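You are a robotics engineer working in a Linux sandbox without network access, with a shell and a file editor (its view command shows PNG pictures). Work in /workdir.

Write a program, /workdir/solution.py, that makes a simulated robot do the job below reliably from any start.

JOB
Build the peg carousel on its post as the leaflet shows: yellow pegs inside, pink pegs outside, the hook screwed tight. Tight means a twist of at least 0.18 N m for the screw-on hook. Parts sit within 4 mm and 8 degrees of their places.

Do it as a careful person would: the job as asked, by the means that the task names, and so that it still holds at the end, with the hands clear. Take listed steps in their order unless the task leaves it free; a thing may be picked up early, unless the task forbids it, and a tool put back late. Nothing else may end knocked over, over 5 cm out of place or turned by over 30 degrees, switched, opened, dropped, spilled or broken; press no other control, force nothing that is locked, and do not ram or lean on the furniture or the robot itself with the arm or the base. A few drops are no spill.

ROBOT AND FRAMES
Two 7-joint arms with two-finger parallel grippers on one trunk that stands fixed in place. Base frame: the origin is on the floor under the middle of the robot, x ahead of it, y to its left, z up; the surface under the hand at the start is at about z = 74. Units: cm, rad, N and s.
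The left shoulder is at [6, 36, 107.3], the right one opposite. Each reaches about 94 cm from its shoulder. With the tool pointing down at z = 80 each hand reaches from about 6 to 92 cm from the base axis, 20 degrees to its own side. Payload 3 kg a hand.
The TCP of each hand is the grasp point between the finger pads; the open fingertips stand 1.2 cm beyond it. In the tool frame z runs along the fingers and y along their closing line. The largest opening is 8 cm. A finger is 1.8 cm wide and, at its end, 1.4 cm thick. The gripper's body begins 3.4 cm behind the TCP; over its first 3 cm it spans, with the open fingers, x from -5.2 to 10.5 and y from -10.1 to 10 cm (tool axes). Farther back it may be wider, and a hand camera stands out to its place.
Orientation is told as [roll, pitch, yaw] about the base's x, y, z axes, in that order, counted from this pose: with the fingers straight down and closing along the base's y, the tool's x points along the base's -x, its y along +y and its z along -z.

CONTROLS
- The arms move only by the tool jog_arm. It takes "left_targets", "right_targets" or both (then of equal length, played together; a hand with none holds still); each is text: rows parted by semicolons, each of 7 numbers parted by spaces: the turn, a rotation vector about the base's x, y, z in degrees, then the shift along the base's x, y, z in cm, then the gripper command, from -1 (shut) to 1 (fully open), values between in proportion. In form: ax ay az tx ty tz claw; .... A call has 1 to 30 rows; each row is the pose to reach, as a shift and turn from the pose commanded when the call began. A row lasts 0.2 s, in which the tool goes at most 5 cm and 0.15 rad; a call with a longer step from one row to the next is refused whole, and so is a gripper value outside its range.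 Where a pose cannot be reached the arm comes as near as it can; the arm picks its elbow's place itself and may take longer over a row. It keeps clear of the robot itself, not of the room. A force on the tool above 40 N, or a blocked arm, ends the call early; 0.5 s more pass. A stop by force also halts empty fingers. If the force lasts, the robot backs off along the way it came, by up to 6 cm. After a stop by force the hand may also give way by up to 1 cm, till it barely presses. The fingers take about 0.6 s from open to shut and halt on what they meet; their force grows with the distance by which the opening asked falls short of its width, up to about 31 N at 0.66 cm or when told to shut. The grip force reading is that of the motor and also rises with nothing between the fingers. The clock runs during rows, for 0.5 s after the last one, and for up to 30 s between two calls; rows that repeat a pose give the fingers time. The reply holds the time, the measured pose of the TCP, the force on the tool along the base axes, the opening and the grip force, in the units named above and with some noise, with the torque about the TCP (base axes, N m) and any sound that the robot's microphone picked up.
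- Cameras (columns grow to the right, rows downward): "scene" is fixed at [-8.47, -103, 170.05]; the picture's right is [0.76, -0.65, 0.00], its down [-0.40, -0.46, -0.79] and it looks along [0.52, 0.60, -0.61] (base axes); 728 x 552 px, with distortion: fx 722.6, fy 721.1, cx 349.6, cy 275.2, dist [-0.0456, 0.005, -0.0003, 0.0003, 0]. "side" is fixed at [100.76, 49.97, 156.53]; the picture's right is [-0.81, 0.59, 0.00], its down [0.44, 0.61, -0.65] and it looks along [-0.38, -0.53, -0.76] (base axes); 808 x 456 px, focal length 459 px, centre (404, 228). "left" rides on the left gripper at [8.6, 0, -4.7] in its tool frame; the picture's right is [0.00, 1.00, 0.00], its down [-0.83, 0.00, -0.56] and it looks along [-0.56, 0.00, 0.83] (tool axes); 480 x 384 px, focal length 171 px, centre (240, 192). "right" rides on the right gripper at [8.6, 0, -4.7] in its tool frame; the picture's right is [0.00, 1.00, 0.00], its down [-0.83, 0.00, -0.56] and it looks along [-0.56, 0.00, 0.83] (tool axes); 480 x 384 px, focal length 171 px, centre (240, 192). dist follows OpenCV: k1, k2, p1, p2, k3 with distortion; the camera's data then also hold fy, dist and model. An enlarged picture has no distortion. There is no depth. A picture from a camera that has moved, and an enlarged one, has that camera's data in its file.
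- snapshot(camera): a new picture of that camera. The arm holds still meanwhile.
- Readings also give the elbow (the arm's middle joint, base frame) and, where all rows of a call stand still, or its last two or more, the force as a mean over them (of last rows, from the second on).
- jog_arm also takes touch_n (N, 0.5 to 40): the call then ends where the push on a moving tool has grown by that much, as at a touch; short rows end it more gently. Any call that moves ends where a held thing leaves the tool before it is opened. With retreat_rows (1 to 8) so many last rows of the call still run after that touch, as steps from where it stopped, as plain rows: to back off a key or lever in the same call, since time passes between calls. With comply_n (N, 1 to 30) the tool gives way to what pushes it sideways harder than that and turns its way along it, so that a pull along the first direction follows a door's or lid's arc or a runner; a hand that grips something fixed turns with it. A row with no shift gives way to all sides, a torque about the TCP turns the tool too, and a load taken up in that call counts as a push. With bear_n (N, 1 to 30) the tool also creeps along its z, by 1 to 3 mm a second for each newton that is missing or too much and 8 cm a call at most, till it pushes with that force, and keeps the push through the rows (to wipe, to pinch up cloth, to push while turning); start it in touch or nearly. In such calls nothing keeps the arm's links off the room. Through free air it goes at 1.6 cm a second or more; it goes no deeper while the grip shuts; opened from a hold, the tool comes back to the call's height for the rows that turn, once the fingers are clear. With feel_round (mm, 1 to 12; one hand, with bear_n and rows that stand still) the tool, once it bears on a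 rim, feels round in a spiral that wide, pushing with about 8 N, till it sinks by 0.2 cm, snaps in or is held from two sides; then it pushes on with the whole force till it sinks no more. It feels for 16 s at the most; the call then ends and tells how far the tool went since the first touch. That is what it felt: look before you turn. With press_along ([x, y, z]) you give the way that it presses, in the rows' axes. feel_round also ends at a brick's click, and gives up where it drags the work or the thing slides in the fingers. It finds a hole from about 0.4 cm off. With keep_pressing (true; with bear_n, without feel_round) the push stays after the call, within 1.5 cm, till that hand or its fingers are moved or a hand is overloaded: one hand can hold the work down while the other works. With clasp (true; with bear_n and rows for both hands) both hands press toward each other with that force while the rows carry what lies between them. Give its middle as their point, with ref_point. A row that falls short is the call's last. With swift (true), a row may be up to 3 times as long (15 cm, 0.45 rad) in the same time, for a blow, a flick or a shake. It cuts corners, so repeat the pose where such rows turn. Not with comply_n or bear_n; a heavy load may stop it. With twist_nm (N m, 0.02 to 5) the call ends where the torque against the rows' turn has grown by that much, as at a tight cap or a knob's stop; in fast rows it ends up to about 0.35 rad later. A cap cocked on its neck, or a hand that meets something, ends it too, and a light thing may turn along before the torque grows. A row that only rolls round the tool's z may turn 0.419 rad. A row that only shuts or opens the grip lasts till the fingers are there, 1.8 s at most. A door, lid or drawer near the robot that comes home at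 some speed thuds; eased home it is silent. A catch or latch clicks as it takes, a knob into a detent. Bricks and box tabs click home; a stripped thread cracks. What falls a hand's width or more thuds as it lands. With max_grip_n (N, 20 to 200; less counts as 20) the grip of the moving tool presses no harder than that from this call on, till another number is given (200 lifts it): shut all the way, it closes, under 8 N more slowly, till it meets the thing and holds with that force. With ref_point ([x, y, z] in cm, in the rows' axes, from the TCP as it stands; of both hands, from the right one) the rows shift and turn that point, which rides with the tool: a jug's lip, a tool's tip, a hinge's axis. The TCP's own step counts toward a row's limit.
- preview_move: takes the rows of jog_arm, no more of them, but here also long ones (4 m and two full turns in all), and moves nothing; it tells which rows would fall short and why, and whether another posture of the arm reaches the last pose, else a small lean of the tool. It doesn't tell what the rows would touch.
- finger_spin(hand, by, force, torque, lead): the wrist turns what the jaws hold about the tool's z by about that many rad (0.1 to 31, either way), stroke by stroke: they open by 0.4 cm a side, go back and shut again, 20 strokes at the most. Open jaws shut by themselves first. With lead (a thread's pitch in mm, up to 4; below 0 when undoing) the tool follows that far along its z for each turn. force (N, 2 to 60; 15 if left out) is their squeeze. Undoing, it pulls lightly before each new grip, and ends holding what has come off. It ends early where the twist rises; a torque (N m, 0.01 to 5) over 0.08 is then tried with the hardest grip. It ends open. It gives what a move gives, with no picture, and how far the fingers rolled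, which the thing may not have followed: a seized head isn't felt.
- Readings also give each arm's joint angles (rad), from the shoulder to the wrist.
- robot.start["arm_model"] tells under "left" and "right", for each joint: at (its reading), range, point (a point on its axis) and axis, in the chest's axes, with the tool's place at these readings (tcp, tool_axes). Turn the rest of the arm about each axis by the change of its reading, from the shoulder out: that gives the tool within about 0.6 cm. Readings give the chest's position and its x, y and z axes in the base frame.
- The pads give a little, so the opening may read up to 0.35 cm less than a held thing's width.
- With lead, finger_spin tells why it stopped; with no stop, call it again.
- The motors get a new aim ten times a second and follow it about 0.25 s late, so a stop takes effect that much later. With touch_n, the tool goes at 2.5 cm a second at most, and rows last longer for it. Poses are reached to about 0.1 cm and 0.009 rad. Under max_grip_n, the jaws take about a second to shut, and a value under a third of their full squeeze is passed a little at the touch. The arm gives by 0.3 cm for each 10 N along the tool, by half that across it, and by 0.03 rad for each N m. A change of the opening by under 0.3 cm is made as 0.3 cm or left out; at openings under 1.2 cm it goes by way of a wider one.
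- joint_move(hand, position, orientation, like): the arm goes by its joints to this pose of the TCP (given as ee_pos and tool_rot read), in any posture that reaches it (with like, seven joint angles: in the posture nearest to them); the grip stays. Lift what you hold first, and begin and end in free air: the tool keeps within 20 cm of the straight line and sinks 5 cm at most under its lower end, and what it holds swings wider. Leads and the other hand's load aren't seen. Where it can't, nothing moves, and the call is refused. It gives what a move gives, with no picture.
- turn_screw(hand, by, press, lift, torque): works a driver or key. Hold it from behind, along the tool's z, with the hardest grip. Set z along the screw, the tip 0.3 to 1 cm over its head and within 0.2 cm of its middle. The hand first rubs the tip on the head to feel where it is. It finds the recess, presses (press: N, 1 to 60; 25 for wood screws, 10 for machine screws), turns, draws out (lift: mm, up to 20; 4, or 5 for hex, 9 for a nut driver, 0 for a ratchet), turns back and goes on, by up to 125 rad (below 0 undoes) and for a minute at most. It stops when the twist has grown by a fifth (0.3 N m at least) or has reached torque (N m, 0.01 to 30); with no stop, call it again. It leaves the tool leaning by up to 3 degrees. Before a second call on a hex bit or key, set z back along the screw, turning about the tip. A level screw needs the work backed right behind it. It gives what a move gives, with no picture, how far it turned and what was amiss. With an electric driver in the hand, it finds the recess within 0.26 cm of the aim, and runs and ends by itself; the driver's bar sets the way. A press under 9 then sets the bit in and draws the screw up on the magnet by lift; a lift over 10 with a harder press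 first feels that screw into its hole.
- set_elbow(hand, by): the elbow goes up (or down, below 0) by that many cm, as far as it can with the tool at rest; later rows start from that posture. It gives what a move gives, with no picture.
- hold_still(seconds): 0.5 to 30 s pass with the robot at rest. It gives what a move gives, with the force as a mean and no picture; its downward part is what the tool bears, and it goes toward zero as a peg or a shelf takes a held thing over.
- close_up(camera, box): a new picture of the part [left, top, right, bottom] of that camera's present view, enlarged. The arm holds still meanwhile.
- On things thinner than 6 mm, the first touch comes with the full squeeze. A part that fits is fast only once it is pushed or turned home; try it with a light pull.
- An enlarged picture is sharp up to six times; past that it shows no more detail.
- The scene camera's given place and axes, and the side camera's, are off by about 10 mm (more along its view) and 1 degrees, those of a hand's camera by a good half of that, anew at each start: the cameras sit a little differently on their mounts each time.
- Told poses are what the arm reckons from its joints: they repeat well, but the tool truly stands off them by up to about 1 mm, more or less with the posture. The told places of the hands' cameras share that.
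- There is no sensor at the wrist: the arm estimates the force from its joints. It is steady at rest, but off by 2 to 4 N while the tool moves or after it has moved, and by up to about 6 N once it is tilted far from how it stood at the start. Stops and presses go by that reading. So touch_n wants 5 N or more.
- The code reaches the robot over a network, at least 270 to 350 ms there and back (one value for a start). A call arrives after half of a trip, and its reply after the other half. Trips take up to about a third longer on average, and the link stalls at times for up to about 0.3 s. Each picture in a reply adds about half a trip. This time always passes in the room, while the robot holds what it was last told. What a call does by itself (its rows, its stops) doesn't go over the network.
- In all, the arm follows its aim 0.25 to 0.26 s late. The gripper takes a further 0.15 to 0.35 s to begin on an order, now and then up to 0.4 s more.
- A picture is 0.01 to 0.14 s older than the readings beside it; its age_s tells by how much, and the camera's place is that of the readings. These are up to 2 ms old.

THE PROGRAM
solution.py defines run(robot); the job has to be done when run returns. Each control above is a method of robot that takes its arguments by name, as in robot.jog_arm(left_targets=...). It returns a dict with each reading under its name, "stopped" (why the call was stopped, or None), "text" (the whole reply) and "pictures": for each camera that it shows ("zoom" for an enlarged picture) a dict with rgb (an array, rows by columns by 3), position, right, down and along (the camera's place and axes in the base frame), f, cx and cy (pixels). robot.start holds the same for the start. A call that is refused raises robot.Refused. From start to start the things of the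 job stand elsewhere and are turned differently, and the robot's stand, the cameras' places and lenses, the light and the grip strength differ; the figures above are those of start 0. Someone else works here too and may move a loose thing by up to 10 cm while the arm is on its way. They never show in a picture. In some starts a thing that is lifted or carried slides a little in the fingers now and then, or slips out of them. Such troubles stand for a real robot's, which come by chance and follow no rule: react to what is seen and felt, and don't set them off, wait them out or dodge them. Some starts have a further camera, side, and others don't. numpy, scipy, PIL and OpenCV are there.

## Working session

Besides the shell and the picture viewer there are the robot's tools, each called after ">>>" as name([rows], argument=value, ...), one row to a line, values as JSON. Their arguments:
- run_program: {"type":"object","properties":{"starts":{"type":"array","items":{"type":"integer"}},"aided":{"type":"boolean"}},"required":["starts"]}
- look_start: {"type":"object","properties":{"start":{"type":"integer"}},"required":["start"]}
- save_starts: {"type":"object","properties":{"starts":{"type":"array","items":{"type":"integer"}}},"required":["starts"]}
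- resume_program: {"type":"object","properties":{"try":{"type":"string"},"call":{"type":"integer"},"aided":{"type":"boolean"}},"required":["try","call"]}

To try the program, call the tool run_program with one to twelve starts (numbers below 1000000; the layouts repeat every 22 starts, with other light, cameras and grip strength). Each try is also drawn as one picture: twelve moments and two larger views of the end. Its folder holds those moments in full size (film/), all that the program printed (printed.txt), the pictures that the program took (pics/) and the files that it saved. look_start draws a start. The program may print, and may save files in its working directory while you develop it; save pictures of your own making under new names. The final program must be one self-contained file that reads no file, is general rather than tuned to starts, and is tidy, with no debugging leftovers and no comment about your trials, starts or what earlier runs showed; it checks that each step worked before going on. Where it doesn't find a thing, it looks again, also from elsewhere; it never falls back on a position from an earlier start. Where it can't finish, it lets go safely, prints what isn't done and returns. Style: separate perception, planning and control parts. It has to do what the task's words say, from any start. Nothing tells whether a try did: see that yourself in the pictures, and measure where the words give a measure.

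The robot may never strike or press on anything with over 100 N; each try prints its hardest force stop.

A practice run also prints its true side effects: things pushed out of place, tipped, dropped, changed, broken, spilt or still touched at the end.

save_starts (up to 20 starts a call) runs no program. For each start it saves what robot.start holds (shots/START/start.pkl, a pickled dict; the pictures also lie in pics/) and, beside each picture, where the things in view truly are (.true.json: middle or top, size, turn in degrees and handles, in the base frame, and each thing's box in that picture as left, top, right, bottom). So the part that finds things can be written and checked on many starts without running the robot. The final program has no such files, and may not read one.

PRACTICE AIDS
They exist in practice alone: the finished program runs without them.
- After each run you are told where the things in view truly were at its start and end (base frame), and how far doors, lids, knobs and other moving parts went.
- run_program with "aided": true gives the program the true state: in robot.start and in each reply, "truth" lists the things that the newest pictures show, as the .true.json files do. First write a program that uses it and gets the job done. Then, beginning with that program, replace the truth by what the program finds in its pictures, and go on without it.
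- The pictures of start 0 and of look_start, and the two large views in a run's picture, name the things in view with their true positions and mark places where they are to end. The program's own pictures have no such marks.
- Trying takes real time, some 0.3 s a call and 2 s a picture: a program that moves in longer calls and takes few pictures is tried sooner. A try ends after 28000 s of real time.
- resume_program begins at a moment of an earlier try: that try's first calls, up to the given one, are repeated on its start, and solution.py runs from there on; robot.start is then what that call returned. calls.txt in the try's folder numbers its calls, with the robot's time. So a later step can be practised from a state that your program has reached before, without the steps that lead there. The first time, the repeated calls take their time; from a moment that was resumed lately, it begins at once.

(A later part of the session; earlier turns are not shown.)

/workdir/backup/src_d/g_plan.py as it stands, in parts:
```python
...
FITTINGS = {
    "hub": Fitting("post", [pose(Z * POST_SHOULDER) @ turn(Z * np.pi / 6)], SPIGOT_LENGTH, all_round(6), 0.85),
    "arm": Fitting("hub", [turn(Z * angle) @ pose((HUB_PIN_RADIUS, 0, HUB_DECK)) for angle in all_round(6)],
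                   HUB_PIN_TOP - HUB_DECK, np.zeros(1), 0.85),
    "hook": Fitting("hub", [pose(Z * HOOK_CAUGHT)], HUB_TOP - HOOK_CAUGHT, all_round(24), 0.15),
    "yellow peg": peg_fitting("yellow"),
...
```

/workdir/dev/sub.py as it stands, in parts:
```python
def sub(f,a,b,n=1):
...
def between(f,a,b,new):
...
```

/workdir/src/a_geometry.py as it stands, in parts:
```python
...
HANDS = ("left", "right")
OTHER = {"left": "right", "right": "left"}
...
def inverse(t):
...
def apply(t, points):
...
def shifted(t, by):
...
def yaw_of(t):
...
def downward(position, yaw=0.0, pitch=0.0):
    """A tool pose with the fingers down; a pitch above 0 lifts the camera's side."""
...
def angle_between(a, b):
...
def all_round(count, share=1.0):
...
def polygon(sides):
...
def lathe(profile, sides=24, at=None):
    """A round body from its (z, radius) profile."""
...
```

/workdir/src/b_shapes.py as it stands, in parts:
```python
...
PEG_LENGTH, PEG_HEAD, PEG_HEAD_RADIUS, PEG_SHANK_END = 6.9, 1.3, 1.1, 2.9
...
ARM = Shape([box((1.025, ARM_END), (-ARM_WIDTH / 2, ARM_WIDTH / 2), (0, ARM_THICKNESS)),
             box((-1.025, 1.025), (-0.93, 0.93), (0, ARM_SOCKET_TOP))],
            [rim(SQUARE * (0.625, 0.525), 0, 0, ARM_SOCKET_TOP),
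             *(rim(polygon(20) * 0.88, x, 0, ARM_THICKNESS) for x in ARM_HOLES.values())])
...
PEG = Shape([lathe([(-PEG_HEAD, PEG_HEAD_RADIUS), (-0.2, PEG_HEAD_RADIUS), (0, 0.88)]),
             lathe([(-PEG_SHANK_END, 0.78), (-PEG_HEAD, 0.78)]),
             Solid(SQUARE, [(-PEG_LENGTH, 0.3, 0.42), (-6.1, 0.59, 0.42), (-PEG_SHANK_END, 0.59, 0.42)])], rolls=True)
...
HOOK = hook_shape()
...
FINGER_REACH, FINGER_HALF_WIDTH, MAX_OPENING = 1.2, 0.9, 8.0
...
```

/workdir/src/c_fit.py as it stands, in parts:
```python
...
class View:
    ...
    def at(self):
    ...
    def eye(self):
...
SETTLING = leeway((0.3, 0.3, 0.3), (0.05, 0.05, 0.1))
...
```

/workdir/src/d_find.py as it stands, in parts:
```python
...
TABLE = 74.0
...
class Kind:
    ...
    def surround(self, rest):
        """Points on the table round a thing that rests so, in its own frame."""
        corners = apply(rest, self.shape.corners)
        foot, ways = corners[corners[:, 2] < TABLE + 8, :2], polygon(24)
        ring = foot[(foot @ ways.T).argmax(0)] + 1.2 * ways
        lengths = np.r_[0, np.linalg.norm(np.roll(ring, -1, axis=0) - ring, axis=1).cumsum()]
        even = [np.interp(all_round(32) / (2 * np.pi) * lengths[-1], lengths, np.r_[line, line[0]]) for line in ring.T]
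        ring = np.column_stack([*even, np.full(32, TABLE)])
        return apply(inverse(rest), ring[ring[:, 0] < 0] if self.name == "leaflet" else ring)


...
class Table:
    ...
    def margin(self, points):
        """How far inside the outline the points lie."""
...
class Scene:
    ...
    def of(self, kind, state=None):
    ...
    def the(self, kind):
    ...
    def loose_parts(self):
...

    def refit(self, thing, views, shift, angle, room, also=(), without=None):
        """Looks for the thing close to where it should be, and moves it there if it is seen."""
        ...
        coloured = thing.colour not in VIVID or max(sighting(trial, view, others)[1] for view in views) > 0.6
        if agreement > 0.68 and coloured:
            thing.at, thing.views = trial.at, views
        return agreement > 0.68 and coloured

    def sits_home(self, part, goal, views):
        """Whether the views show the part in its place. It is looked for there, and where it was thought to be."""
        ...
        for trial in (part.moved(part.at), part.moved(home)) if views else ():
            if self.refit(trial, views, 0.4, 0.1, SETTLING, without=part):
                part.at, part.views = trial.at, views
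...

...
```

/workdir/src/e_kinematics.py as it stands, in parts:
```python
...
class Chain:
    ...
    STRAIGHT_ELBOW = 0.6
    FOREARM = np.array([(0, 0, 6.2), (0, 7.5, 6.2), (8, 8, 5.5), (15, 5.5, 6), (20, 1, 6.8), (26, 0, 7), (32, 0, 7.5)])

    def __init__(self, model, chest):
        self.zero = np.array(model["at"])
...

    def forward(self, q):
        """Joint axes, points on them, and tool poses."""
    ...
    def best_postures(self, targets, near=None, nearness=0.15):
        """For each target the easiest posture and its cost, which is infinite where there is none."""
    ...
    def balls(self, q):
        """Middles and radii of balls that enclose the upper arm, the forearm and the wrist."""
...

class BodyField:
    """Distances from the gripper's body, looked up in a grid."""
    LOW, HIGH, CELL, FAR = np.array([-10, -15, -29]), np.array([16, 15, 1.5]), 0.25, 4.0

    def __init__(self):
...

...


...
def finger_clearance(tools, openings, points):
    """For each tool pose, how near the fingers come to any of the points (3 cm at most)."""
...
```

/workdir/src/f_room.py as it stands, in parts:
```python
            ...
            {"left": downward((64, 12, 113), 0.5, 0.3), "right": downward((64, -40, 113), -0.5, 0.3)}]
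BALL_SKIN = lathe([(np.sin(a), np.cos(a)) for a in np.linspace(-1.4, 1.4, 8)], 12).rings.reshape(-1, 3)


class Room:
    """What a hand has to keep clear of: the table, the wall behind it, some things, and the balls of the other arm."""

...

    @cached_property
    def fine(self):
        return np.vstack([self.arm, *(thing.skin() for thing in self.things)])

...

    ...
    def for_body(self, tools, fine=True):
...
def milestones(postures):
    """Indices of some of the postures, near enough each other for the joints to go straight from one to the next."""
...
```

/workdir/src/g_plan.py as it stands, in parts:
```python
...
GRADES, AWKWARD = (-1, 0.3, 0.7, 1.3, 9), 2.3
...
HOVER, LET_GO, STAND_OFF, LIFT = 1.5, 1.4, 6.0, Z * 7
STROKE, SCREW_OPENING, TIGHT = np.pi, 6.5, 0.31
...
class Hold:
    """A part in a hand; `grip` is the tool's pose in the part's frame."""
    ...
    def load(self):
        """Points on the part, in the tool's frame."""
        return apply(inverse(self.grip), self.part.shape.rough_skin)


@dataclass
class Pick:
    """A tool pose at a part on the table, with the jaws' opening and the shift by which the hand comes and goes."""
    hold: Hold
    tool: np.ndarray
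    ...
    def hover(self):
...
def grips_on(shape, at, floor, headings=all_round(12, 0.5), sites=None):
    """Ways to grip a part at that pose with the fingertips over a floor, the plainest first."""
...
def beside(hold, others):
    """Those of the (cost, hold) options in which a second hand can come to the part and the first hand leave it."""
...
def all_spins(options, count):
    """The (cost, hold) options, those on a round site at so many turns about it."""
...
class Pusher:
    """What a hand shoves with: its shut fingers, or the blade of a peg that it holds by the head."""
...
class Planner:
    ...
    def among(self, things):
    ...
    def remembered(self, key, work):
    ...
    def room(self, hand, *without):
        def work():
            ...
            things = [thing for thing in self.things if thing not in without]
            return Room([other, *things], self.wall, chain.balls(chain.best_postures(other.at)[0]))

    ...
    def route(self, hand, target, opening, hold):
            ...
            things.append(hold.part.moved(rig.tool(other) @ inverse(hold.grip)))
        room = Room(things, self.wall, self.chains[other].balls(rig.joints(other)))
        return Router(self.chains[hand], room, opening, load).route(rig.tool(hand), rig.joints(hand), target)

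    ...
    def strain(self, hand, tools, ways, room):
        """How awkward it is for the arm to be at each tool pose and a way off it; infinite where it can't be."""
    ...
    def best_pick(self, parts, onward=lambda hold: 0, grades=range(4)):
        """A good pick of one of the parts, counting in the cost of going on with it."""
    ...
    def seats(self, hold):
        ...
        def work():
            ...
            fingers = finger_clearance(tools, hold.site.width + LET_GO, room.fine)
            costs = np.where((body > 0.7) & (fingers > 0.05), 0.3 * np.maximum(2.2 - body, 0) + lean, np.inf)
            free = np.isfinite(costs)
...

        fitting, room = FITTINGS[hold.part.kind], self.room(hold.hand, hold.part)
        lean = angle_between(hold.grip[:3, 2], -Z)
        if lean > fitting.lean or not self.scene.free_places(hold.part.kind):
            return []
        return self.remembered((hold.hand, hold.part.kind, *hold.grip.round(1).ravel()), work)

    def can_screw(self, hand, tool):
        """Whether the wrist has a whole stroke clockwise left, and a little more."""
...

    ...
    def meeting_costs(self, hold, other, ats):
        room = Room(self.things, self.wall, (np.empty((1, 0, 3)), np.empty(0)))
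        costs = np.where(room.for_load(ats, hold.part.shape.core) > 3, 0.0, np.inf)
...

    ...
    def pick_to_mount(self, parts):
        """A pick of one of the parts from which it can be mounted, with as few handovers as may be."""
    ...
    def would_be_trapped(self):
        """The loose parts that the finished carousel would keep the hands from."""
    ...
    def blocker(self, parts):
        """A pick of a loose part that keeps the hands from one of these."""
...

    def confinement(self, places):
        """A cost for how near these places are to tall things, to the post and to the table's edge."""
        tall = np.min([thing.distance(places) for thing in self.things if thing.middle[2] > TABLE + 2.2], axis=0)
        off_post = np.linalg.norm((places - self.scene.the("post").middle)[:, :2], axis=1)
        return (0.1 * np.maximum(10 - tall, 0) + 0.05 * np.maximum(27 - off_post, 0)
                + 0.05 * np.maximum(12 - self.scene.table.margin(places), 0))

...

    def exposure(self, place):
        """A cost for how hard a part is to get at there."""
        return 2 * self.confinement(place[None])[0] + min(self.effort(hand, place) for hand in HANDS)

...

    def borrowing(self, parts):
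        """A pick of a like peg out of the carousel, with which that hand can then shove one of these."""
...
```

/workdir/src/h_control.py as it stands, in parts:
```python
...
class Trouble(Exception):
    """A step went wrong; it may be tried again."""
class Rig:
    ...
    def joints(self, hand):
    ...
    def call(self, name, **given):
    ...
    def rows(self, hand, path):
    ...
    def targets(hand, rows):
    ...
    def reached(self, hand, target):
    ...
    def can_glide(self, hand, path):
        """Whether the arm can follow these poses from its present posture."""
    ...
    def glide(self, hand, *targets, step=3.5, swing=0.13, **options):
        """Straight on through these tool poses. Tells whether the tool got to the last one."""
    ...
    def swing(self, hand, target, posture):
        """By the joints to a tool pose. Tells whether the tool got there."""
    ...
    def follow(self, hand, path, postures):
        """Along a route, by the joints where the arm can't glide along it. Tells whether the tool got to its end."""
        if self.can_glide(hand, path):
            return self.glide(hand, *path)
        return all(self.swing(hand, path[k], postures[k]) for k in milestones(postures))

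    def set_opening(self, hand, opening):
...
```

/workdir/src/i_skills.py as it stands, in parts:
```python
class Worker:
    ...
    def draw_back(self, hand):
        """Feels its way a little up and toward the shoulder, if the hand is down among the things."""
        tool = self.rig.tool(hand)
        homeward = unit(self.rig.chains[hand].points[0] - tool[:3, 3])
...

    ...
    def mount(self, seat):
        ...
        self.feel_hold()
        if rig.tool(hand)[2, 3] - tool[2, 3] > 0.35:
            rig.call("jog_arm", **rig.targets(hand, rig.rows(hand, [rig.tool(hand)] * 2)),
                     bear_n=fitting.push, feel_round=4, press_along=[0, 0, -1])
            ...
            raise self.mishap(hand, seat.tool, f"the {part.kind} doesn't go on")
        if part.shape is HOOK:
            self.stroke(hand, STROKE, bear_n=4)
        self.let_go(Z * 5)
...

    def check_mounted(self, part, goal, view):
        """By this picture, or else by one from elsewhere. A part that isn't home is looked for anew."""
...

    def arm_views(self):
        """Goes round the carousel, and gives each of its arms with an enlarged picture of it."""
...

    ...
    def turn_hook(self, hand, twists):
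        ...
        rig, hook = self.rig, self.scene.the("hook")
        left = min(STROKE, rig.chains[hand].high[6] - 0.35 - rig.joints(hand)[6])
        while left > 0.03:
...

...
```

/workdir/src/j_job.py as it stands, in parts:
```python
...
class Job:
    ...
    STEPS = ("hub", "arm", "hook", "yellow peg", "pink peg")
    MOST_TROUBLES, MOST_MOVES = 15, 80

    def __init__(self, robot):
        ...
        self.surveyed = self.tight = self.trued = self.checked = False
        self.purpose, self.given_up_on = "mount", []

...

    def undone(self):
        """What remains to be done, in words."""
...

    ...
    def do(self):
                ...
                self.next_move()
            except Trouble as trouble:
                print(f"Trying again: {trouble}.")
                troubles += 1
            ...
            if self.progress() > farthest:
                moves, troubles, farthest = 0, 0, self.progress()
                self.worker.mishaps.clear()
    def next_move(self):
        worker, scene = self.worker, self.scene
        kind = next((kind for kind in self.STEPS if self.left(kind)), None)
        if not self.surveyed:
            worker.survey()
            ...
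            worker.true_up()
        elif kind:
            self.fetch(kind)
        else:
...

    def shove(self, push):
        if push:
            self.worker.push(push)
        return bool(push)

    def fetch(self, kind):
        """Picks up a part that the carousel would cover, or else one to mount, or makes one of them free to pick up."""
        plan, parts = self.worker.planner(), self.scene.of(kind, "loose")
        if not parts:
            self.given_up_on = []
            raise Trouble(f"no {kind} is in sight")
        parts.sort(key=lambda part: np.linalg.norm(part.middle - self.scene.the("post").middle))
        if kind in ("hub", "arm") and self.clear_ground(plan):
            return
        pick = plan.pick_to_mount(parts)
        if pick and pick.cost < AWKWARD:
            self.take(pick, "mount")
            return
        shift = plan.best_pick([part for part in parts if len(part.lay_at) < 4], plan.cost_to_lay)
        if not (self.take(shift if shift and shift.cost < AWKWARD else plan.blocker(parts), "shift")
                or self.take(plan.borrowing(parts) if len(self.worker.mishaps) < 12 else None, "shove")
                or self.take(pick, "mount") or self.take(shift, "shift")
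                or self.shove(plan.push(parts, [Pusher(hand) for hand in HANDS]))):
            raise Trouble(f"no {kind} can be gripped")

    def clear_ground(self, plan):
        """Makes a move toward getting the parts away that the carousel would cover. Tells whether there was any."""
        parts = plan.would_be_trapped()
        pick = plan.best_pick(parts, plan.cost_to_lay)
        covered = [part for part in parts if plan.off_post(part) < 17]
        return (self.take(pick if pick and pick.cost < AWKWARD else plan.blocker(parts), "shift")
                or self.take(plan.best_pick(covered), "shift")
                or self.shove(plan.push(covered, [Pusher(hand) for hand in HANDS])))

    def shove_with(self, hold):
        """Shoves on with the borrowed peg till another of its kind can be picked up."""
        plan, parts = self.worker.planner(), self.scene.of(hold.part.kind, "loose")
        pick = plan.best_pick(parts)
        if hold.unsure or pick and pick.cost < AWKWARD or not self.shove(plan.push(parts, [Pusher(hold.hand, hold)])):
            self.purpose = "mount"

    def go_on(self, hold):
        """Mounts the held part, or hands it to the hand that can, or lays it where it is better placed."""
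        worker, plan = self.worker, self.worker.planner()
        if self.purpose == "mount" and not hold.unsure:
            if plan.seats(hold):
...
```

```bash
cd /workdir; cat src/c_fit.py
```

```text
# ======================================================================================================================
# Perception, part 1: pictures, and the fitting of known shapes to their edges
# ======================================================================================================================

VIVID = ("blue", "pink", "yellow")


def ramp(values, low, high):
    return np.clip((values - low) / (high - low), 0, 1)


def sample(image, pixels):
    """The image at these (column, row) places; the first pixel spans 0 to 1."""
    flat = (pixels.reshape(-1, 2) - 0.5).astype(np.float32)
    count = len(flat)
    flat = np.vstack([flat, np.zeros((-count % 256 + 256, 2), np.float32)]).reshape(-1, 256, 2)
    values = cv2.remap(image, flat, None, cv2.INTER_LINEAR, borderMode=cv2.BORDER_REPLICATE)
    return values.reshape(-1, *image.shape[2:])[:count].reshape(pixels.shape[:-1] + image.shape[2:])


@dataclass
class Camera:
    """What has been learnt about a camera: how it truly sits on its mount, and its colour for the grey table."""
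    correction: np.ndarray = field(default_factory=lambda: np.eye(4))
    grey: np.ndarray = field(default_factory=lambda: np.full(3, 55.0))


class View:
    """One picture with its camera's place, and the robot's own parts that may hide things in it."""

    def __init__(self, picture, camera, blockers=()):
        axes = Rotation.from_matrix(np.column_stack([picture["right"], picture["down"], picture["along"]]))
        self.told = pose(picture["position"], axes.as_matrix())
        self.camera, self.blockers = camera, list(blockers)
        self.rgb = picture["rgb"]
        self.f, self.centre = float(picture["f"]), np.array([picture["cx"], picture["cy"]], float)
        self.size = np.array(self.rgb.shape[1::-1])
        self._cache = {}

    @property
    def at(self):
        return self.told @ self.camera.correction

    @property
    def eye(self):
        return self.at[:3, 3]

    def project(self, points):
        local = apply(inverse(self.at), points)
        depth = local[..., 2]
        return local[..., :2] / np.maximum(depth, 0.5)[..., None] * self.f + self.centre, depth

    def frames(self, points, margin=2):
        pixels, depth = self.project(points)
        return (depth > 1) & ((pixels > margin) & (pixels < self.size - margin)).all(-1)

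    def blocked(self, points, things=(), grow=0.1):
        """Whether the robot or one of these things lies between the camera and each point."""
        out, eye, things = np.zeros(len(points), bool), self.eye, (*self.blockers, *things)
        if len(points) and things:
            middles = np.array([thing.middle for thing in things]) - eye
            off_line = (middles ** 2).sum(1) - np.maximum(unit(points - eye) @ middles.T, 0).max(0) ** 2
            for thing in itertools.compress(things, off_line < np.array([thing.shape.radius + 0.3 for thing in things]) ** 2):
                back = inverse(thing.at)
                out |= thing.shape.hides(apply(back, eye), apply(back, points), -grow, 0.99)
        return out

    def look_up(self, image, poses, points, layers=0):
        """The image's value at each point for each pose; the image has a border that stands for all beyond it."""
        local = (inverse(self.at) @ poses)[:, :3].astype(np.float32)
        x, y, z = (local[:, i, :3] @ points.T.astype(np.float32) + local[:, i, 3:] for i in range(3))
        scale = np.float32(self.f) / np.maximum(z, 0.5)
        columns = (x * scale + np.float32(self.centre[0] + 1)).clip(0, self.size[0] + 1).astype(np.int32)
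        rows = (y * scale + np.float32(self.centre[1] + 1)).clip(0, self.size[1] + 1).astype(np.int32)
        return image.reshape(-1, *image.shape[-2:])[layers, rows, columns]

    def sharpness(self, height):
        """For each pixel, a weight that grows with the detail in which it shows a level plane."""
        columns, rows = ((np.arange(count) + 0.5 - middle) / self.f for count, middle in zip(self.size, self.centre))
        sink = -(self.at[2, 0] * columns + self.at[2, 1] * rows[:, None] + self.at[2, 2])
        per_cm = self.f * np.maximum(sink, 0) / (self.eye[2] - height) / np.sqrt(1 + columns ** 2 + rows[:, None] ** 2)
        return (np.minimum(per_cm, 12) ** 2 / 25).astype(np.float32)

    def cover(self, things, grow=0):
        """The pixels that these things take up, widened by some pixels."""
        mask = np.zeros(self.rgb.shape[:2], np.uint8)
        for thing in things:
            for solid in thing.shape.solids:
                pixels, depth = self.project(apply(thing.at, solid.rings.reshape(-1, 3)))
                if (depth > 0.5).sum() > 2:
                    hull = cv2.convexHull((pixels[depth > 0] - 0.5).clip(-4000, 4000).astype(np.float32))
                    cv2.fillConvexPoly(mask, np.round(hull * 4).astype(np.int32), 1, shift=2)
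        return cv2.dilate(mask, np.ones((2 * grow + 1,) * 2, np.uint8)) > 0

    def edge_maps(self, slack):
        """For each of eight directions, from 0 to 1, whether an edge runs across it within `slack` pixels."""
        if ("edges", slack) not in self._cache:
            image = self.blurred(1.4 if slack > 2 else 0.7)
            level = np.linalg.norm(image, axis=2) + 40
            across, down = (cv2.Sobel(image, cv2.CV_32F, k, 1 - k, scale=0.25) for k in (1, 0))
            xx, xy, yy = ((a * b).sum(2) for a, b in ((across, across), (across, down), (down, down)))
            strength = ramp(np.sqrt(np.sqrt(xx + yy) / level), 0.12, 0.3)
            disc = cv2.getStructuringElement(cv2.MORPH_ELLIPSE, (2 * slack + 1,) * 2)
            maps = []
            for c, s in polygon(16)[:8].astype(np.float32):
                aligned = ramp((c * c * xx + 2 * c * s * xy + s * s * yy) / (xx + yy + 1e-6), 0.7, 0.92)
                maps.append(np.pad(cv2.dilate(cv2.blur(strength * aligned, (3, 3)), disc), 1, constant_values=0.3))
            self._cache["edges", slack] = np.array(maps, np.float32)
        return self._cache["edges", slack]

    def forget_workings(self):
        self._cache.clear()

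    def blurred(self, sigma):
        if sigma not in self._cache:
            self._cache[sigma] = cv2.GaussianBlur(self.rgb.astype(np.float32), (0, 0), sigma)
        return self._cache[sigma]

    def colour(self, name):
        """For each pixel, from 0 to 1, how well it shows the named colour."""
        if name not in self._cache:
            rgb = self.blurred(0.7) / self.camera.grey.astype(np.float32)
            total = rgb.sum(2) + 0.08
            red, green, blue = (rgb[..., i] / total for i in range(3))
            tint = np.maximum(np.abs(red - blue), np.abs(red - green))
            self._cache[name] = {
                "blue": lambda: ramp(blue - red, 0.08, 0.2),
                "pink": lambda: ramp(red - green, 0.06, 0.15) * ramp(blue - green, -0.05, 0.0),
                "yellow": lambda: ramp(green - blue, 0.16, 0.25),
                "wood": lambda: ramp(red - blue, 0.09, 0.15) * ramp(green - blue, 0.2, 0.16) * ramp(green - blue, 0.02, 0.06),
                "white": lambda: ramp(tint, 0.13, 0.08) * ramp(total / 3 / self.table_shade(total / 3, tint), 1.3, 1.75),
                "grey": lambda: ramp(tint, 0.11, 0.07) * ramp(total / 3, 1.9, 1.6) * ramp(total / 3, 0.2, 0.3),
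            }[name]().astype(np.float32)
        return self._cache[name]

    @staticmethod
    def table_shade(brightness, tint):
        """How bright the table is in this picture, which may lie in the robot's shadow."""
        neutral = brightness[(tint < 0.08) & (brightness > 0.25) & (brightness < 1.6)]
        return np.percentile(neutral, 50) if neutral.size > 500 else 1.0


@dataclass(eq=False)
class Thing:
    kind: str
    shape: Shape
    at: np.ndarray
    colour: str = None
    views: list = field(default_factory=list)
    state: str = "loose"
    lay_at: list = field(default_factory=list)

    @property
    def middle(self):
        return apply(self.at, self.shape.middle)

    def moved(self, at):
        return Thing(self.kind, self.shape, at, self.colour)

    def skin(self):
        return apply(self.at, self.shape.skin)

    def distance(self, points):
        return self.shape.distance(apply(inverse(self.at), points))


@dataclass
class Edges:
    """Edge points of a thing, and how far (cm, along `across`) the picture shows each edge from there."""
    index: np.ndarray
    points: np.ndarray
    across: np.ndarray
    offset: np.ndarray
    weight: np.ndarray
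    length: np.ndarray
    pixel: np.ndarray


def edges_in_view(thing, view, others):
    """The thing's edge points that the picture should show: their indices, places, ways outward and contour flags."""
    index, across, contour = thing.shape.visible_edges(apply(inverse(thing.at), view.eye))
    points, across = apply(thing.at, thing.shape.points[index]), across @ thing.at[:3, :3].T
    keep = view.frames(points, 4)
    keep[keep] = ~view.blocked(points[keep], others)
    return index[keep], points[keep], across[keep], contour[keep]


def measure_edges(thing, view, reach, others=()):
    """Looks for each visible edge of the thing in the picture, up to `reach` cm to either side."""
    shape = thing.shape
    index, points, across, contour = edges_in_view(thing, view, others)
    if len(index) < 5:
        return None
    tangents = shape.tangents[index] @ thing.at[:3, :3].T
    pixels = view.project(points)[0]
    along = (view.project(points + 0.01 * tangents)[0] - pixels) / 0.01
    outward = (view.project(points + 0.01 * across)[0] - pixels) / 0.01
    normal = unit(along)[:, ::-1] * (1, -1)
    scale = (normal * outward).sum(1)
    normal, scale = normal * np.sign(scale)[:, None], np.abs(scale) + 1e-6
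    span = np.maximum(reach * scale, 2.5)
    steps = np.linspace(-1, 1, 25) * span[:, None]
    stride = span / 12
    sigma = 0.7 * 2 ** int(np.clip(np.round(np.log2(np.median(stride) / 0.7)), 0, 3))
    line = pixels[:, None] + steps[..., None] * normal[:, None]
    aside = (along * shape.length[index, None] / 3)[:, None]
    half = (np.maximum(stride, 1.0)[:, None] * normal)[:, None]
    image = view.blurred(sigma)
    outer = sum(sample(image, line + half + k * aside) for k in (-1, 0, 1)) / 3
    inner = sum(sample(image, line - half + k * aside) for k in (-1, 0, 1)) / 3
    change = np.linalg.norm(outer - inner, axis=2)
    strength = change / (np.linalg.norm(outer + inner, axis=2) / 2 + 40)
    merit = np.sqrt(strength)
    if thing.colour in VIVID:
        mask = view.colour(thing.colour)
        within, without = sample(mask, line - 1.7 * half), sample(mask, line + 1.7 * half)
        merit = merit * np.where(contour[:, None], 0.25 + 1.2 * np.maximum(within - without, 0),
                                 0.3 + 0.7 * np.maximum(within, without))
    peak = np.zeros(change.shape, bool)
    peak[:, 1:-1] = (change[:, 1:-1] >= change[:, :-2]) & (change[:, 1:-1] > change[:, 2:])
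    best = np.argmax(peak * merit * np.exp(-1.2 * np.linspace(-1, 1, 25) ** 2), axis=1).clip(1, 23)
    rows = np.arange(len(best))
    before, top, after = (change[rows, best + k] for k in (-1, 0, 1))
    fine = np.clip(0.5 * (before - after) / np.minimum(before - 2 * top + after, -1e-6), -0.5, 0.5)
    weight = peak[rows, best] * ramp(merit[rows, best], 0.13, 0.36)
    seen_length = shape.length[index] * np.linalg.norm(along, axis=1) / scale
    return Edges(index, points, across, (steps[rows, best] + fine * stride) / scale, weight, seen_length.clip(0, 1), 1 / scale)


def twisted(at, step, about):
    """The pose after a small shift and a small turn round a point."""
    return pose(about + step[:3]) @ turn(step[3:]) @ pose(-about) @ at


def leeway(shifts, turns, axes=np.eye(3)):
    """How far a fit may move a thing along and about some axes, as a covariance."""
    both = np.kron(np.eye(2), axes)
    return both @ np.diag(np.square([*shifts, *turns])) @ both.T


STANDING = leeway((1, 1, 0.01), (0.001, 0.001, 0.3))
LYING = leeway((1, 1, 0.05), (0.015, 0.015, 0.3))
PROPPED = leeway((1, 1, 0.1), (0.04, 0.04, 0.3))
LEANING = leeway((1, 1, 1), (0.3, 0.3, 0.3))
CARRYING = leeway((0.3, 0.3, 0.03), (0.004, 0.004, 0.06))
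SETTLING = leeway((0.3, 0.3, 0.3), (0.05, 0.05, 0.1))
MOUNT_LEEWAY = leeway((0.5, 0.5, 0.6), (0.012, 0.012, 0.012))


def edge_weights(edges, reach):
    noise = 0.012 + 0.4 * edges.pixel
    band = np.maximum(0.6 * reach, 2.5 * noise)
    return edges.weight * edges.length / noise ** 2 / (1 + (2 * edges.offset / band) ** 2) ** 2


def fit(things, views, leeways, reaches, others=(), cameras=()):
    """Moves the things till their edges lie on those in the views (or in their own); `cameras` are fitted too."""
    count = len(things)
    first = [thing.at.copy() for thing in things]
    spreads = [room + np.outer(*[np.r_[0, 0, 0, thing.at[:3, 2]]] * 2) * thing.shape.rolls for thing, room in zip(things, leeways)]
    belief = np.linalg.inv(block_diag(*spreads, *[MOUNT_LEEWAY] * len(cameras)))
    slot = {id(camera): count + k for k, camera in enumerate(cameras)}
    for reach in np.repeat(reaches, 2):
        drift = [np.r_[thing.middle - apply(at, thing.shape.middle), rotvec(thing.at[:3, :3] @ at[:3, :3].T)]
                 for thing, at in zip(things, first)]
        drift += [np.r_[camera.correction[:3, 3], rotvec(camera.correction[:3, :3])] for camera in cameras]
        normal, pull = belief.copy(), -belief @ np.concatenate(drift)
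        for k, thing, view in ((k, thing, view) for k, thing in enumerate(things) for view in views or thing.views):
            edges = measure_edges(thing, view, reach, [other for other in (*things, *others) if other is not thing])
            if edges is None:
                continue
            slope = np.zeros((len(edges.points), len(pull)))
            slope[:, 6 * k:6 * k + 6] = np.hstack([edges.across, np.cross(edges.points - thing.middle, edges.across)])
            if id(view.camera) in slot:
                axes, at = view.at[:3, :3], 6 * slot[id(view.camera)]
                slope[:, at:at + 6] = -np.hstack([edges.across @ axes, np.cross(edges.points - view.eye, edges.across) @ axes])
            weights = edge_weights(edges, reach)
            normal += slope.T @ (slope * weights[:, None])
            pull += slope.T @ (weights * edges.offset)
        steps = np.linalg.solve(normal, pull).reshape(-1, 6)
        for thing, step in zip(things, steps):
            thing.at = twisted(thing.at, step, thing.middle)
        for camera, step in zip(cameras, steps[count:]):
            camera.correction = camera.correction @ pose(step[:3], rot(step[3:]))


def edge_agreement(thing, views, others=(), within=0.06):
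    """The share of the thing's visible edges that the pictures show where they should be."""
    found = total = 0.0
    for view in views:
        edges = measure_edges(thing, view, 0.15, others)
        if edges is not None:
            found += (edges.length * np.minimum(2 * edges.weight, 1) * (np.abs(edges.offset) < within + edges.pixel)).sum()
            total += edges.length.sum()
    return found / total if total > 3 else 0.0


def edge_scores(thing, view, poses, slack, others):
    """For many poses near the thing's own, roughly how many of its edges the picture shows within `slack` cm."""
    index, points, _, _ = edges_in_view(thing, view, others)
    if len(index) < 5:
        return np.zeros(len(poses))
    some = np.argsort(thing.shape.length[index].cumsum() % 1)[:160]
    index, points = index[some], points[some]
    along = view.project(points + 0.01 * thing.shape.tangents[index] @ thing.at[:3, :3].T)[0] - view.project(points)[0]
    layers = np.round(np.arctan2(along[:, 0], -along[:, 1]) * 8 / np.pi).astype(int) % 8
    maps = view.edge_maps(int(np.clip(round(slack * view.f / np.linalg.norm(thing.middle - view.eye)), 0, 8)))
    weights = thing.shape.length[index] / thing.shape.length[index].sum()
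    return view.look_up(maps, poses, thing.shape.points[index], layers) @ weights


def poses_round(at, pivot, shift, angle, step, lever):
    """A grid of poses: shifted in the plane of the pivot's x and y, and turned about its z."""
    shifts = step * np.arange(-round(shift / step), round(shift / step) + 1)
    angles = step / lever * np.arange(-round(angle * lever / step), round(angle * lever / step) + 1)
    moves = np.array([turn(Z * a) for a in angles]).repeat(len(shifts) ** 2, axis=0)
    moves[:, :2, 3] = np.tile(list(itertools.product(shifts, shifts)), (len(angles), 1))
    return pivot @ moves @ (inverse(pivot) @ at)


def distinct(poses, scores, shape, apart, count):
    """Indices of the best poses that differ from each other by more than `apart` cm."""
    order = np.argsort(-scores)[:2000]
    marks = np.einsum("nij,mj->nmi", poses[order, :3, :3], shape.core[:4]) + poses[order, None, :3, 3]
    chosen = []
    while len(order) and len(chosen) < count:
        chosen.append(order[0])
        other = np.linalg.norm(marks - marks[0], axis=2).max(1) > apart
        order, marks = order[other], marks[other]
    return chosen


def locate(thing, views, shift, angle, room, others=(), pivot=None, rolls=()):
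    """Searches round the thing's pose (level, or in a pivot's plane), fits it, and tells how well its edges agree."""
    pivot = pose(thing.middle) if pivot is None else pivot
    step = max(0.14, shift / 9)
    poses = poses_round(thing.at, pivot, shift, angle, step, 0.7 * thing.shape.radius)
    scores = np.mean([edge_scores(thing, view, poses, 0.6 * step, others) for view in views], axis=0)
    if thing.colour in VIVID:
        scores += np.mean([view.look_up(np.pad(view.colour(thing.colour), 1, mode="edge"), poses, thing.shape.core).mean(1)
                           for view in views], axis=0)
    starts = [thing.at, *poses[distinct(poses, scores, thing.shape, 2.5 * step, 3)]]
    tries = [thing.moved(at) for at in (*starts, *(starts[1] @ turn(Z * roll) for roll in rolls))]
    for trial in tries:
        fit([trial], views, [room], (1.8 * step, 0.15, 0.1), others)
    agreements = np.array([edge_agreement(trial, views, others) for trial in tries])
    best = np.argmax(agreements - 0.02 * np.array([gap(trial.at, thing.at)[0] for trial in tries]))
    thing.at = tries[best].at
    return agreements[best]


def reconcile(sightings, cameras):
    """Moves standing things and the cameras on their mounts till they agree with (thing, view, pose seen there)."""
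    things = list(dict.fromkeys(thing for thing, _, _ in sightings))
    first = [thing.at for thing in things]
    pixels = [view.project(apply(at, thing.shape.core[:6]))[0] for thing, view, at in sightings]

    def misses(values):
        mounts, moves = values[:6 * len(cameras)].reshape(-1, 6), values[6 * len(cameras):].reshape(-1, 3)
        for camera, mount in zip(cameras, mounts * np.sqrt(MOUNT_LEEWAY.diagonal())):
            camera.correction = pose(mount[:3], rot(mount[3:]))
        for thing, at, (x, y, angle) in zip(things, first, moves):
            thing.at = pose((x, y, 0)) @ at @ turn(0.1 * angle * at[2, :3])
        seen = [view.project(apply(thing.at, thing.shape.core[:6]))[0] for thing, view, _ in sightings]
        return np.r_[np.ravel(np.subtract(seen, pixels)) * np.repeat([170 / view.f for _, view, _ in sightings], 12), mounts.ravel() / 2]

    misses(least_squares(misses, np.zeros(6 * len(cameras) + 3 * len(things)), loss="soft_l1", max_nfev=15).x)
```

```bash
cd /workdir; p=runs/031_start25/pics; python dev/mont.py pics/m.png 3 $(ls $p/*.png | awk -F/ '{print $NF}' | sort -n | tail -8 | head -7 | sed "s#^#$p/#" | grep zoom)
```

```text
(no output)
```

View /workdir/pics/m.png

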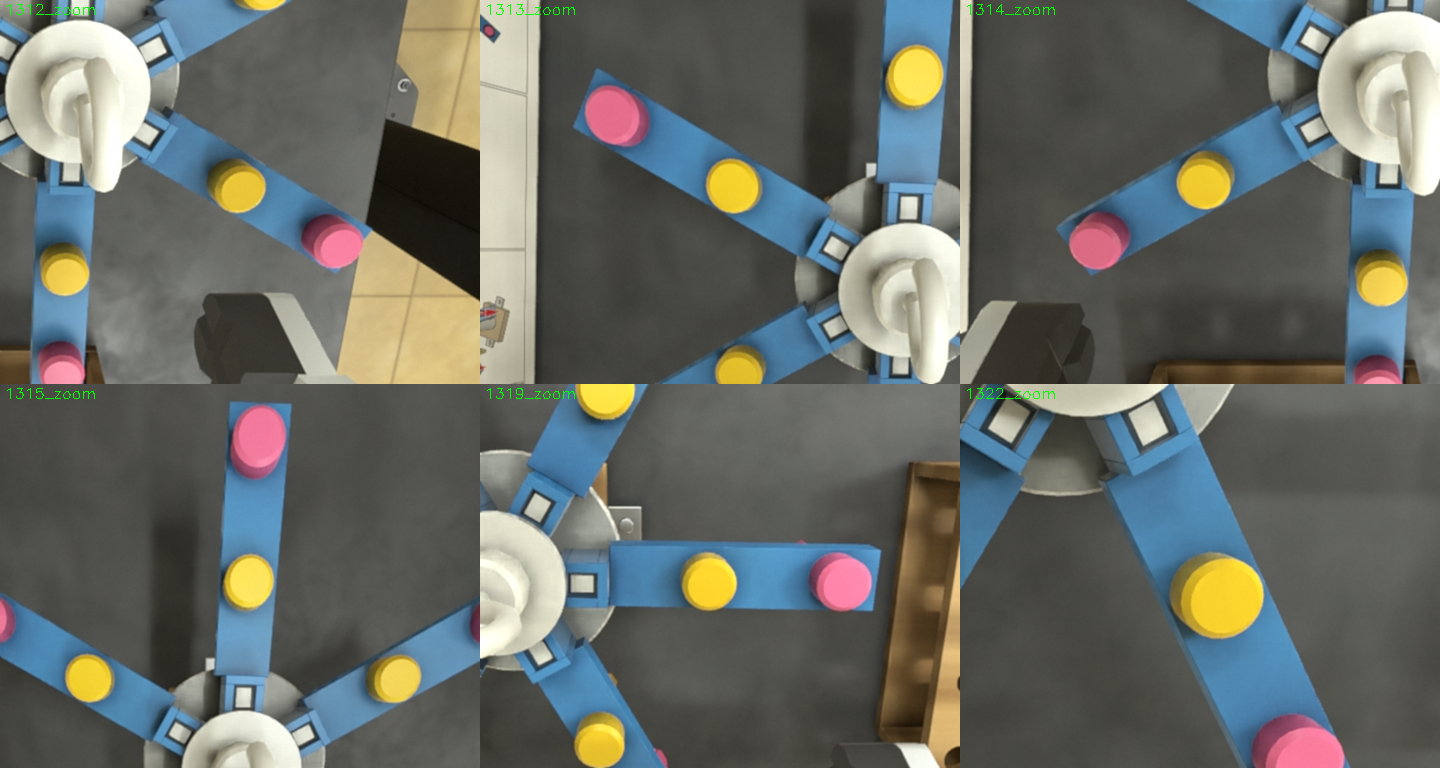

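```bash
cd /workdir; cat dev/sub.py; cat > /tmp/e.py <<'EOF'
exec(open('/workdir/dev/sub.py').read())
# 1 surround for parts aloft
sub('d_find.py','''        foot, ways = corners[corners[:, 2] < TABLE + 8, :2], polygon(24)
''','''        floor, ways = corners[:, 2].min(), polygon(24)
        foot = corners[corners[:, 2] < floor + 8, :2]
''')
sub('d_find.py','np.full(32, TABLE)])','np.full(32, floor)])')
sub('d_find.py','Points on the table round a thing','Points on the ground round a thing')
# 6 threshold
sub('d_find.py','def refit(self, thing, views, shift, angle, room, also=(), without=None):','def refit(self, thing, views, shift, angle, room, also=(), without=None, enough=0.68):')
sub('d_find.py','''        if agreement > 0.68 and coloured:
            thing.at, thing.views = trial.at, views
        return agreement > 0.68 and coloured''','''        if agreement > enough and coloured:
            thing.at, thing.views = trial.at, views
        return agreement > enough and coloured''')
sub('d_find.py','if self.refit(trial, views, 0.4, 0.1, SETTLING, without=part):','if self.refit(trial, views, 0.4, 0.1, SETTLING, without=part, enough=0.52 if part.shape is PEG else 0.68):')
# 2 sign
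sub('i_skills.py','rig.chains[hand].high[6] - 0.35 - rig.joints(hand)[6])','rig.joints(hand)[6] - rig.chains[hand].low[6] - 0.45)')
# 3 elbows, column
sub('h_control.py','''        if self.can_glide(hand, path):
            return self.glide(hand, *path)
        return all(self.swing(hand, path[k], postures[k]) for k in milestones(postures))
''','''        if not self.can_glide(hand, path):
            return all(self.swing(hand, path[k], postures[k]) for k in milestones(postures))
        if self.glide(hand, *path):
            self.mind_elbow(hand, postures[-1])
        return self.reached(hand, path[-1])

    def mind_elbow(self, hand, posture):
        """Raises the elbow if it has sunk away from where this posture has it."""
        now, planned = self.chains[hand].forward([self.joints(hand), posture])[1][:, 3]
        if np.linalg.norm(planned - now) > 6 and planned[2] > now[2] + 0.5:
            self.call("set_elbow", hand=hand, by=planned[2] - now[2])
''')
sub('e_kinematics.py','''6.5])


class BodyField''','''6.5])

    def skin(self, q):
        """Points round the arm and the column that it stands on, with a margin."""
        middles, radii = self.balls(q)
        middles = np.vstack([middles[0], self.points[1] - Z * np.arange(0, 31, 10)[:, None]])
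        return (middles[:, None] + np.r_[radii + 2, [12.5] * 4][:, None, None] * self.BALL_SKIN).reshape(-1, 3)


class BodyField''')
sub('e_kinematics.py','''(32, 0, 7.5)])
''','''(32, 0, 7.5)])
    BALL_SKIN = lathe([(np.sin(a), np.cos(a)) for a in np.linspace(-1.4, 1.4, 8)], 12).rings.reshape(-1, 3)
''')
sub('f_room.py','''BALL_SKIN = lathe([(np.sin(a), np.cos(a)) for a in np.linspace(-1.4, 1.4, 8)], 12).rings.reshape(-1, 3)
''','')
between('f_room.py','    """What a hand has to keep clear of','    @cached_property\n    def fine(','''    """What a hand has to keep clear of: the table, the wall behind it, some things, and points on the other arm."""

    def __init__(self, things, wall, arm):
        self.things, self.wall, self.arm = things, wall, arm

''')
sub('g_plan.py','chain.balls(chain.best_postures(other.at)[0])','chain.skin(chain.best_postures(other.at)[0])')
sub('g_plan.py','self.chains[other].balls(rig.joints(other))','self.chains[other].skin(rig.joints(other))')
sub('g_plan.py','(np.empty((1, 0, 3)), np.empty(0)))','np.empty((0, 3)))')
sub('i_skills.py','''        """Feels its way a little up and toward the shoulder, if the hand is down among the things."""
        tool''','''        """Raises the elbows, and feels its way a little up and toward the shoulder if the hand is down low."""
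        for each in HANDS:
            self.rig.call("set_elbow", hand=each, by=15)
        tool''')
# 4 arms: camera side, press home
sub('g_plan.py','0.3 * np.maximum(2.2 - body, 0) + lean, np.inf)','0.3 * np.maximum(2.2 - body, 0) + lean + blind, np.inf)')
sub('g_plan.py','''        lean = angle_between(hold.grip[:3, 2], -Z)
''','''        lean = angle_between(hold.grip[:3, 2], -Z)
        blind = 0.6 * (hold.part.shape is ARM and hold.grip[0, 0] > 0.5)
''')
sub('g_plan.py','''    def can_screw(self''','''    def press(self, part, goal):
        """A hand, and the pose in which its shut fingers are on top of the part once that is home."""
        top = apply(goal, Z * (part.shape.corners[:, 2].max() + FINGER_REACH))
        tools = np.array([downward(top, yaw_of(goal) + yaw, pitch) for yaw in all_round(4) for pitch in (0, -0.2, 0.2)])
        options = []
        for hand in HANDS:
            room = self.room(hand, part)
            free = tools[(room.for_body(tools) > 0.7) & (finger_clearance(tools, 0, room.fine) > -0.2)]
            costs = self.strain(hand, free, LIFT, room) + 20 * (1 + free[:, 2, 2])
            options += [(cost, hand, tool) for cost, tool in zip(costs, free) if np.isfinite(cost)]
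        return min(options, key=lambda option: option[0])[1:] if options else None

    def can_screw(self''')
between('i_skills.py','''        if rig.tool(hand)[2, 3] - tool[2, 3] > 0.35:
            rig.call("jog_arm"''','''        if part.shape is HOOK:
            self.stroke(hand, STROKE, bear_n=4)''','''        if rig.tool(hand)[2, 3] - tool[2, 3] > 0.35 and not self.feel_in(seat):
            rig.glide(hand, shifted(rig.tool(hand), Z * (hover[2, 3] - rig.tool(hand)[2, 3])))
            raise self.mishap(hand, seat.tool, f"the {part.kind} doesn't go on")
''')
between('i_skills.py','    def check_mounted(','    def arm_views(','''    def feel_in(self, seat):
        """Feels round for the part's place. Tells whether the part is on, if not quite home where it is an arm."""
        rig, hold, part = self.rig, self.hold, self.hold.part
        fitting = FITTINGS[part.kind]
        rig.call("jog_arm", **rig.targets(hold.hand, rig.rows(hold.hand, [rig.tool(hold.hand)] * 2)),
                 bear_n=fitting.push, feel_round=4, press_along=[0, 0, -1])
        self.feel_hold()
        if part.shape is ARM:
            self.see_hold()
        height = self.carried().at[2, 3] - (seat.carrier.at @ seat.place)[2, 3]
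        return height < (fitting.entry - 1 if part.shape is ARM else 0.35)

    def press_home(self, part, goal):
        """Presses the part down if it has stuck on the way to its place. Tells whether it is seen home then."""
        rig, (x, y, height) = self.rig, part.at[:3, 3] - goal[:3, 3]
        stuck = part.shape is not HOOK and np.hypot(x, y) < 0.7 and 0.2 < height < FITTINGS[part.kind].entry - 0.5
        press = self.planner().press(part, goal) if stuck else None
        if press is None:
            return False
        hand, tool = press
        self.go_to_work(hand, shifted(tool, Z * (height + 3)))
        rig.shut(hand)
        rig.glide(hand, tool, touch_n=15)
        rig.glide(hand, shifted(tool, Z * 6))
        rig.set_opening(hand, SCREW_OPENING)
        return self.scene.sits_home(part, goal, [rig.view(hand, part.middle, part.shape.radius + 2)])

    def check_mounted(self, part, goal, view):
        """By this picture, or else by one from elsewhere. A part that can't be got home is looked for anew."""
        if not self.scene.sits_home(part, goal, [view]):
            other = self.close_look(part, 0, part.shape.radius + 2, [view.blockers[0].at])
            if not (self.scene.sits_home(part, goal, [other]) or self.press_home(part, goal)):
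                self.forget(part)
                raise Trouble(f"the {part.kind} isn't seen in its place")
        part.state = "mounted"

''')
# 5 early stylus
sub('g_plan.py','''    def confinement(self, places):
        """A cost for how near these places are to tall things, to the post and to the table's edge."""''','''    def confinement(self, places, round_post=27):
        """A cost for how near these places are to tall things, to the post and to the table's edge."""''')
sub('g_plan.py','np.maximum(27 - off_post, 0)','np.maximum(round_post - off_post, 0)')
sub('g_plan.py','''        return 2 * self.confinement(place[None])[0] + min(''','''        round_post = 27 if self.scene.of("hub", "mounted") else 0
        return 2 * self.confinement(place[None], round_post)[0] + min(''')
sub('g_plan.py','''    def exposure(self, place):''','''    def stuck_parts(self):
        """The loose parts that no hand could pick up well, even with the others out of the way."""
        parts = self.scene.loose_parts()
        bare = self.among([thing for thing in self.things if thing not in parts])
        picks = {part: bare.best_pick([part]) for part in parts}
        return [part for part, pick in picks.items() if pick is None or pick.cost > AWKWARD]

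    def exposure(self, place):''')
src=open('/workdir/src/g_plan.py').read(); i=src.index('    def borrowing(self')
open('/workdir/src/g_plan.py','w').write(src[:i]+'''    def head_hold(self, hand, peg):
        grip = grips_on(PEG, np.eye(4), -PEG_HEAD, [np.pi / 2])[0]
        return Hold(hand, peg, grip.site, grip.tool)

    def head_takeovers(self, hold):
        """Holds in which the other hand can take a peg out of this one to shove with it."""
        return beside(hold, all_spins([(0.0, self.head_hold(OTHER[hold.hand], hold.part))], 24))

    def borrowing(self, parts, pegs):
        """A pick of one of the pegs with which, perhaps after a handover, a hand can shove one of the parts."""
        def onward(hold):
            hand = hold.hand if hold.endways else OTHER[hold.hand]
            push = self.remembered((hand, *parts), lambda: self.push(parts, [Pusher(hand, self.head_hold(hand, hold.part))]))
            options = push and ([(-1.0, hold)] if hold.endways else self.head_takeovers(hold))
            return push.cost + options[0][0] + 1 if options else np.inf

        return self.best_pick([peg for peg in pegs if peg not in parts], onward, (0, 1))
''')
sub('g_plan.py','''        return apply(inverse(self.grip), self.part.shape.rough_skin)
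''','''        return apply(inverse(self.grip), self.part.shape.rough_skin)

    @property
    def endways(self):
        """Whether the part's z runs along the fingers."""
        return self.grip[2, 2] < -0.95
''')
between('j_job.py','    def shove(self, push):','    def go_on(self, hold):','''    def shove(self, push):
        if push:
            self.shoves += 1
            self.worker.push(push)
        return bool(push)

    def free(self, plan, parts, needed):
        """Sets about shoving one of the parts into the open, or else picks up a needed one however it can."""
        pegs = [part for part in self.scene.loose_parts() + self.scene.of(self.step(), "mounted") if part.shape is PEG]
        may_shove = parts and self.shoves < self.MOST_SHOVES
        return (self.take(may_shove and plan.borrowing(parts, pegs), "shove")
                or self.take(plan.best_pick(needed), "mount" if self.scene.of("hook", "mounted") else "shift")
                or self.shove(may_shove and plan.push(needed, [Pusher(hand) for hand in HANDS])))

    def fetch(self, kind):
        """Picks up a part that the carousel would hem in, or else one to mount, or makes one of them free to pick up."""
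        plan, parts = self.worker.planner(), self.scene.of(kind, "loose")
        if not parts:
            self.given_up_on = []
            raise Trouble(f"no {kind} is in sight")
        parts.sort(key=lambda part: np.linalg.norm(part.middle - self.scene.the("post").middle))
        if kind in ("hub", "arm") and self.clear_ground(plan):
            return
        pick = plan.pick_to_mount(parts)
        if pick and pick.cost < AWKWARD:
            self.take(pick, "mount")
            return
        shift = plan.best_pick([part for part in parts if len(part.lay_at) < 4], plan.cost_to_lay)
        if not (self.take(shift if shift and shift.cost < AWKWARD else plan.blocker(parts), "shift")
                or self.take(pick if shift and shift.cost < AWKWARD else None, "mount")
                or self.free(plan, parts, parts)):
            raise Trouble(f"no {kind} can be gripped")

    def clear_ground(self, plan):
        """Makes a move toward getting the parts out of tight places while there is room. Tells whether there was any."""
        parts = plan.would_be_trapped()
        pick = plan.best_pick(parts, plan.cost_to_lay)
        return (self.take(pick if pick and pick.cost < AWKWARD else plan.blocker(parts), "shift")
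                or self.step() == "hub" and self.free(plan, plan.stuck_parts(), parts))

    def shove_with(self, hold):
        """Gets the borrowed peg held by its head, and shoves with it for as long as that is of use."""
        plan = self.worker.planner()
        handover = not (hold.endways or hold.unsure) and plan.handover(hold, plan.head_takeovers(hold))
        if handover:
            self.worker.hand_over(*handover)
        elif not (hold.endways and not hold.unsure and self.shoves < self.MOST_SHOVES
                  and self.shove(plan.push(plan.stuck_parts(), [Pusher(hold.hand, hold)]))):
            self.purpose = "mount"

''')
sub('j_job.py','if self.purpose == "mount" and not hold.unsure:','if self.purpose == "mount" and hold.part.kind == self.step() and not hold.unsure:')
sub('j_job.py','''    def undone(self):''','''    def step(self):
        """The kind of part whose turn it is."""
        return next((kind for kind in self.STEPS if self.left(kind)), None)

    def undone(self):''')
sub('j_job.py','''        kind = next((kind for kind in self.STEPS if self.left(kind)), None)
        if not self.surveyed''','''        if not self.surveyed''')
sub('j_job.py','''        elif kind:
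            self.fetch(kind)''','''        elif self.step():
            self.fetch(self.step())''')
sub('j_job.py','MOST_TROUBLES, MOST_MOVES = 15, 80','MOST_TROUBLES, MOST_MOVES, MOST_SHOVES = 15, 130, 20')
sub('j_job.py','self.purpose, self.given_up_on = "mount", []','self.purpose, self.given_up_on, self.shoves = "mount", [], 0')
sub('j_job.py','moves, troubles, farthest = 0, 0, self.progress()','moves, troubles, self.shoves, farthest = 0, 0, 0, self.progress()')
sub('j_job.py','''            except Trouble as trouble:
                print(f"Trying again''','''            except (Trouble, ArithmeticError, LookupError, ValueError) as trouble:
                print(f"Trying again''')
EOF
python /tmp/e.py; sed -n 20,135p src/j_job.py | head -5
```

```text
def sub(f,a,b,n=1):
    f='/workdir/src/'+f; s=open(f).read(); assert s.count(a)>=1,(f,a); assert n!=1 or s.count(a)==1,(f,a,s.count(a)); open(f,'w').write(s.replace(a,b))
def between(f,a,b,new):
    f='/workdir/src/'+f; s=open(f).read(); assert s.count(a)==1,(f,a,s.count(a)); i=s.index(a); j=len(s) if b is None else s.index(b,i+1); open(f,'w').write(s[:i]+new+s[j:])

    def step(self):
        """The kind of part whose turn it is."""
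        return next((kind for kind in self.STEPS if self.left(kind)), None)
```

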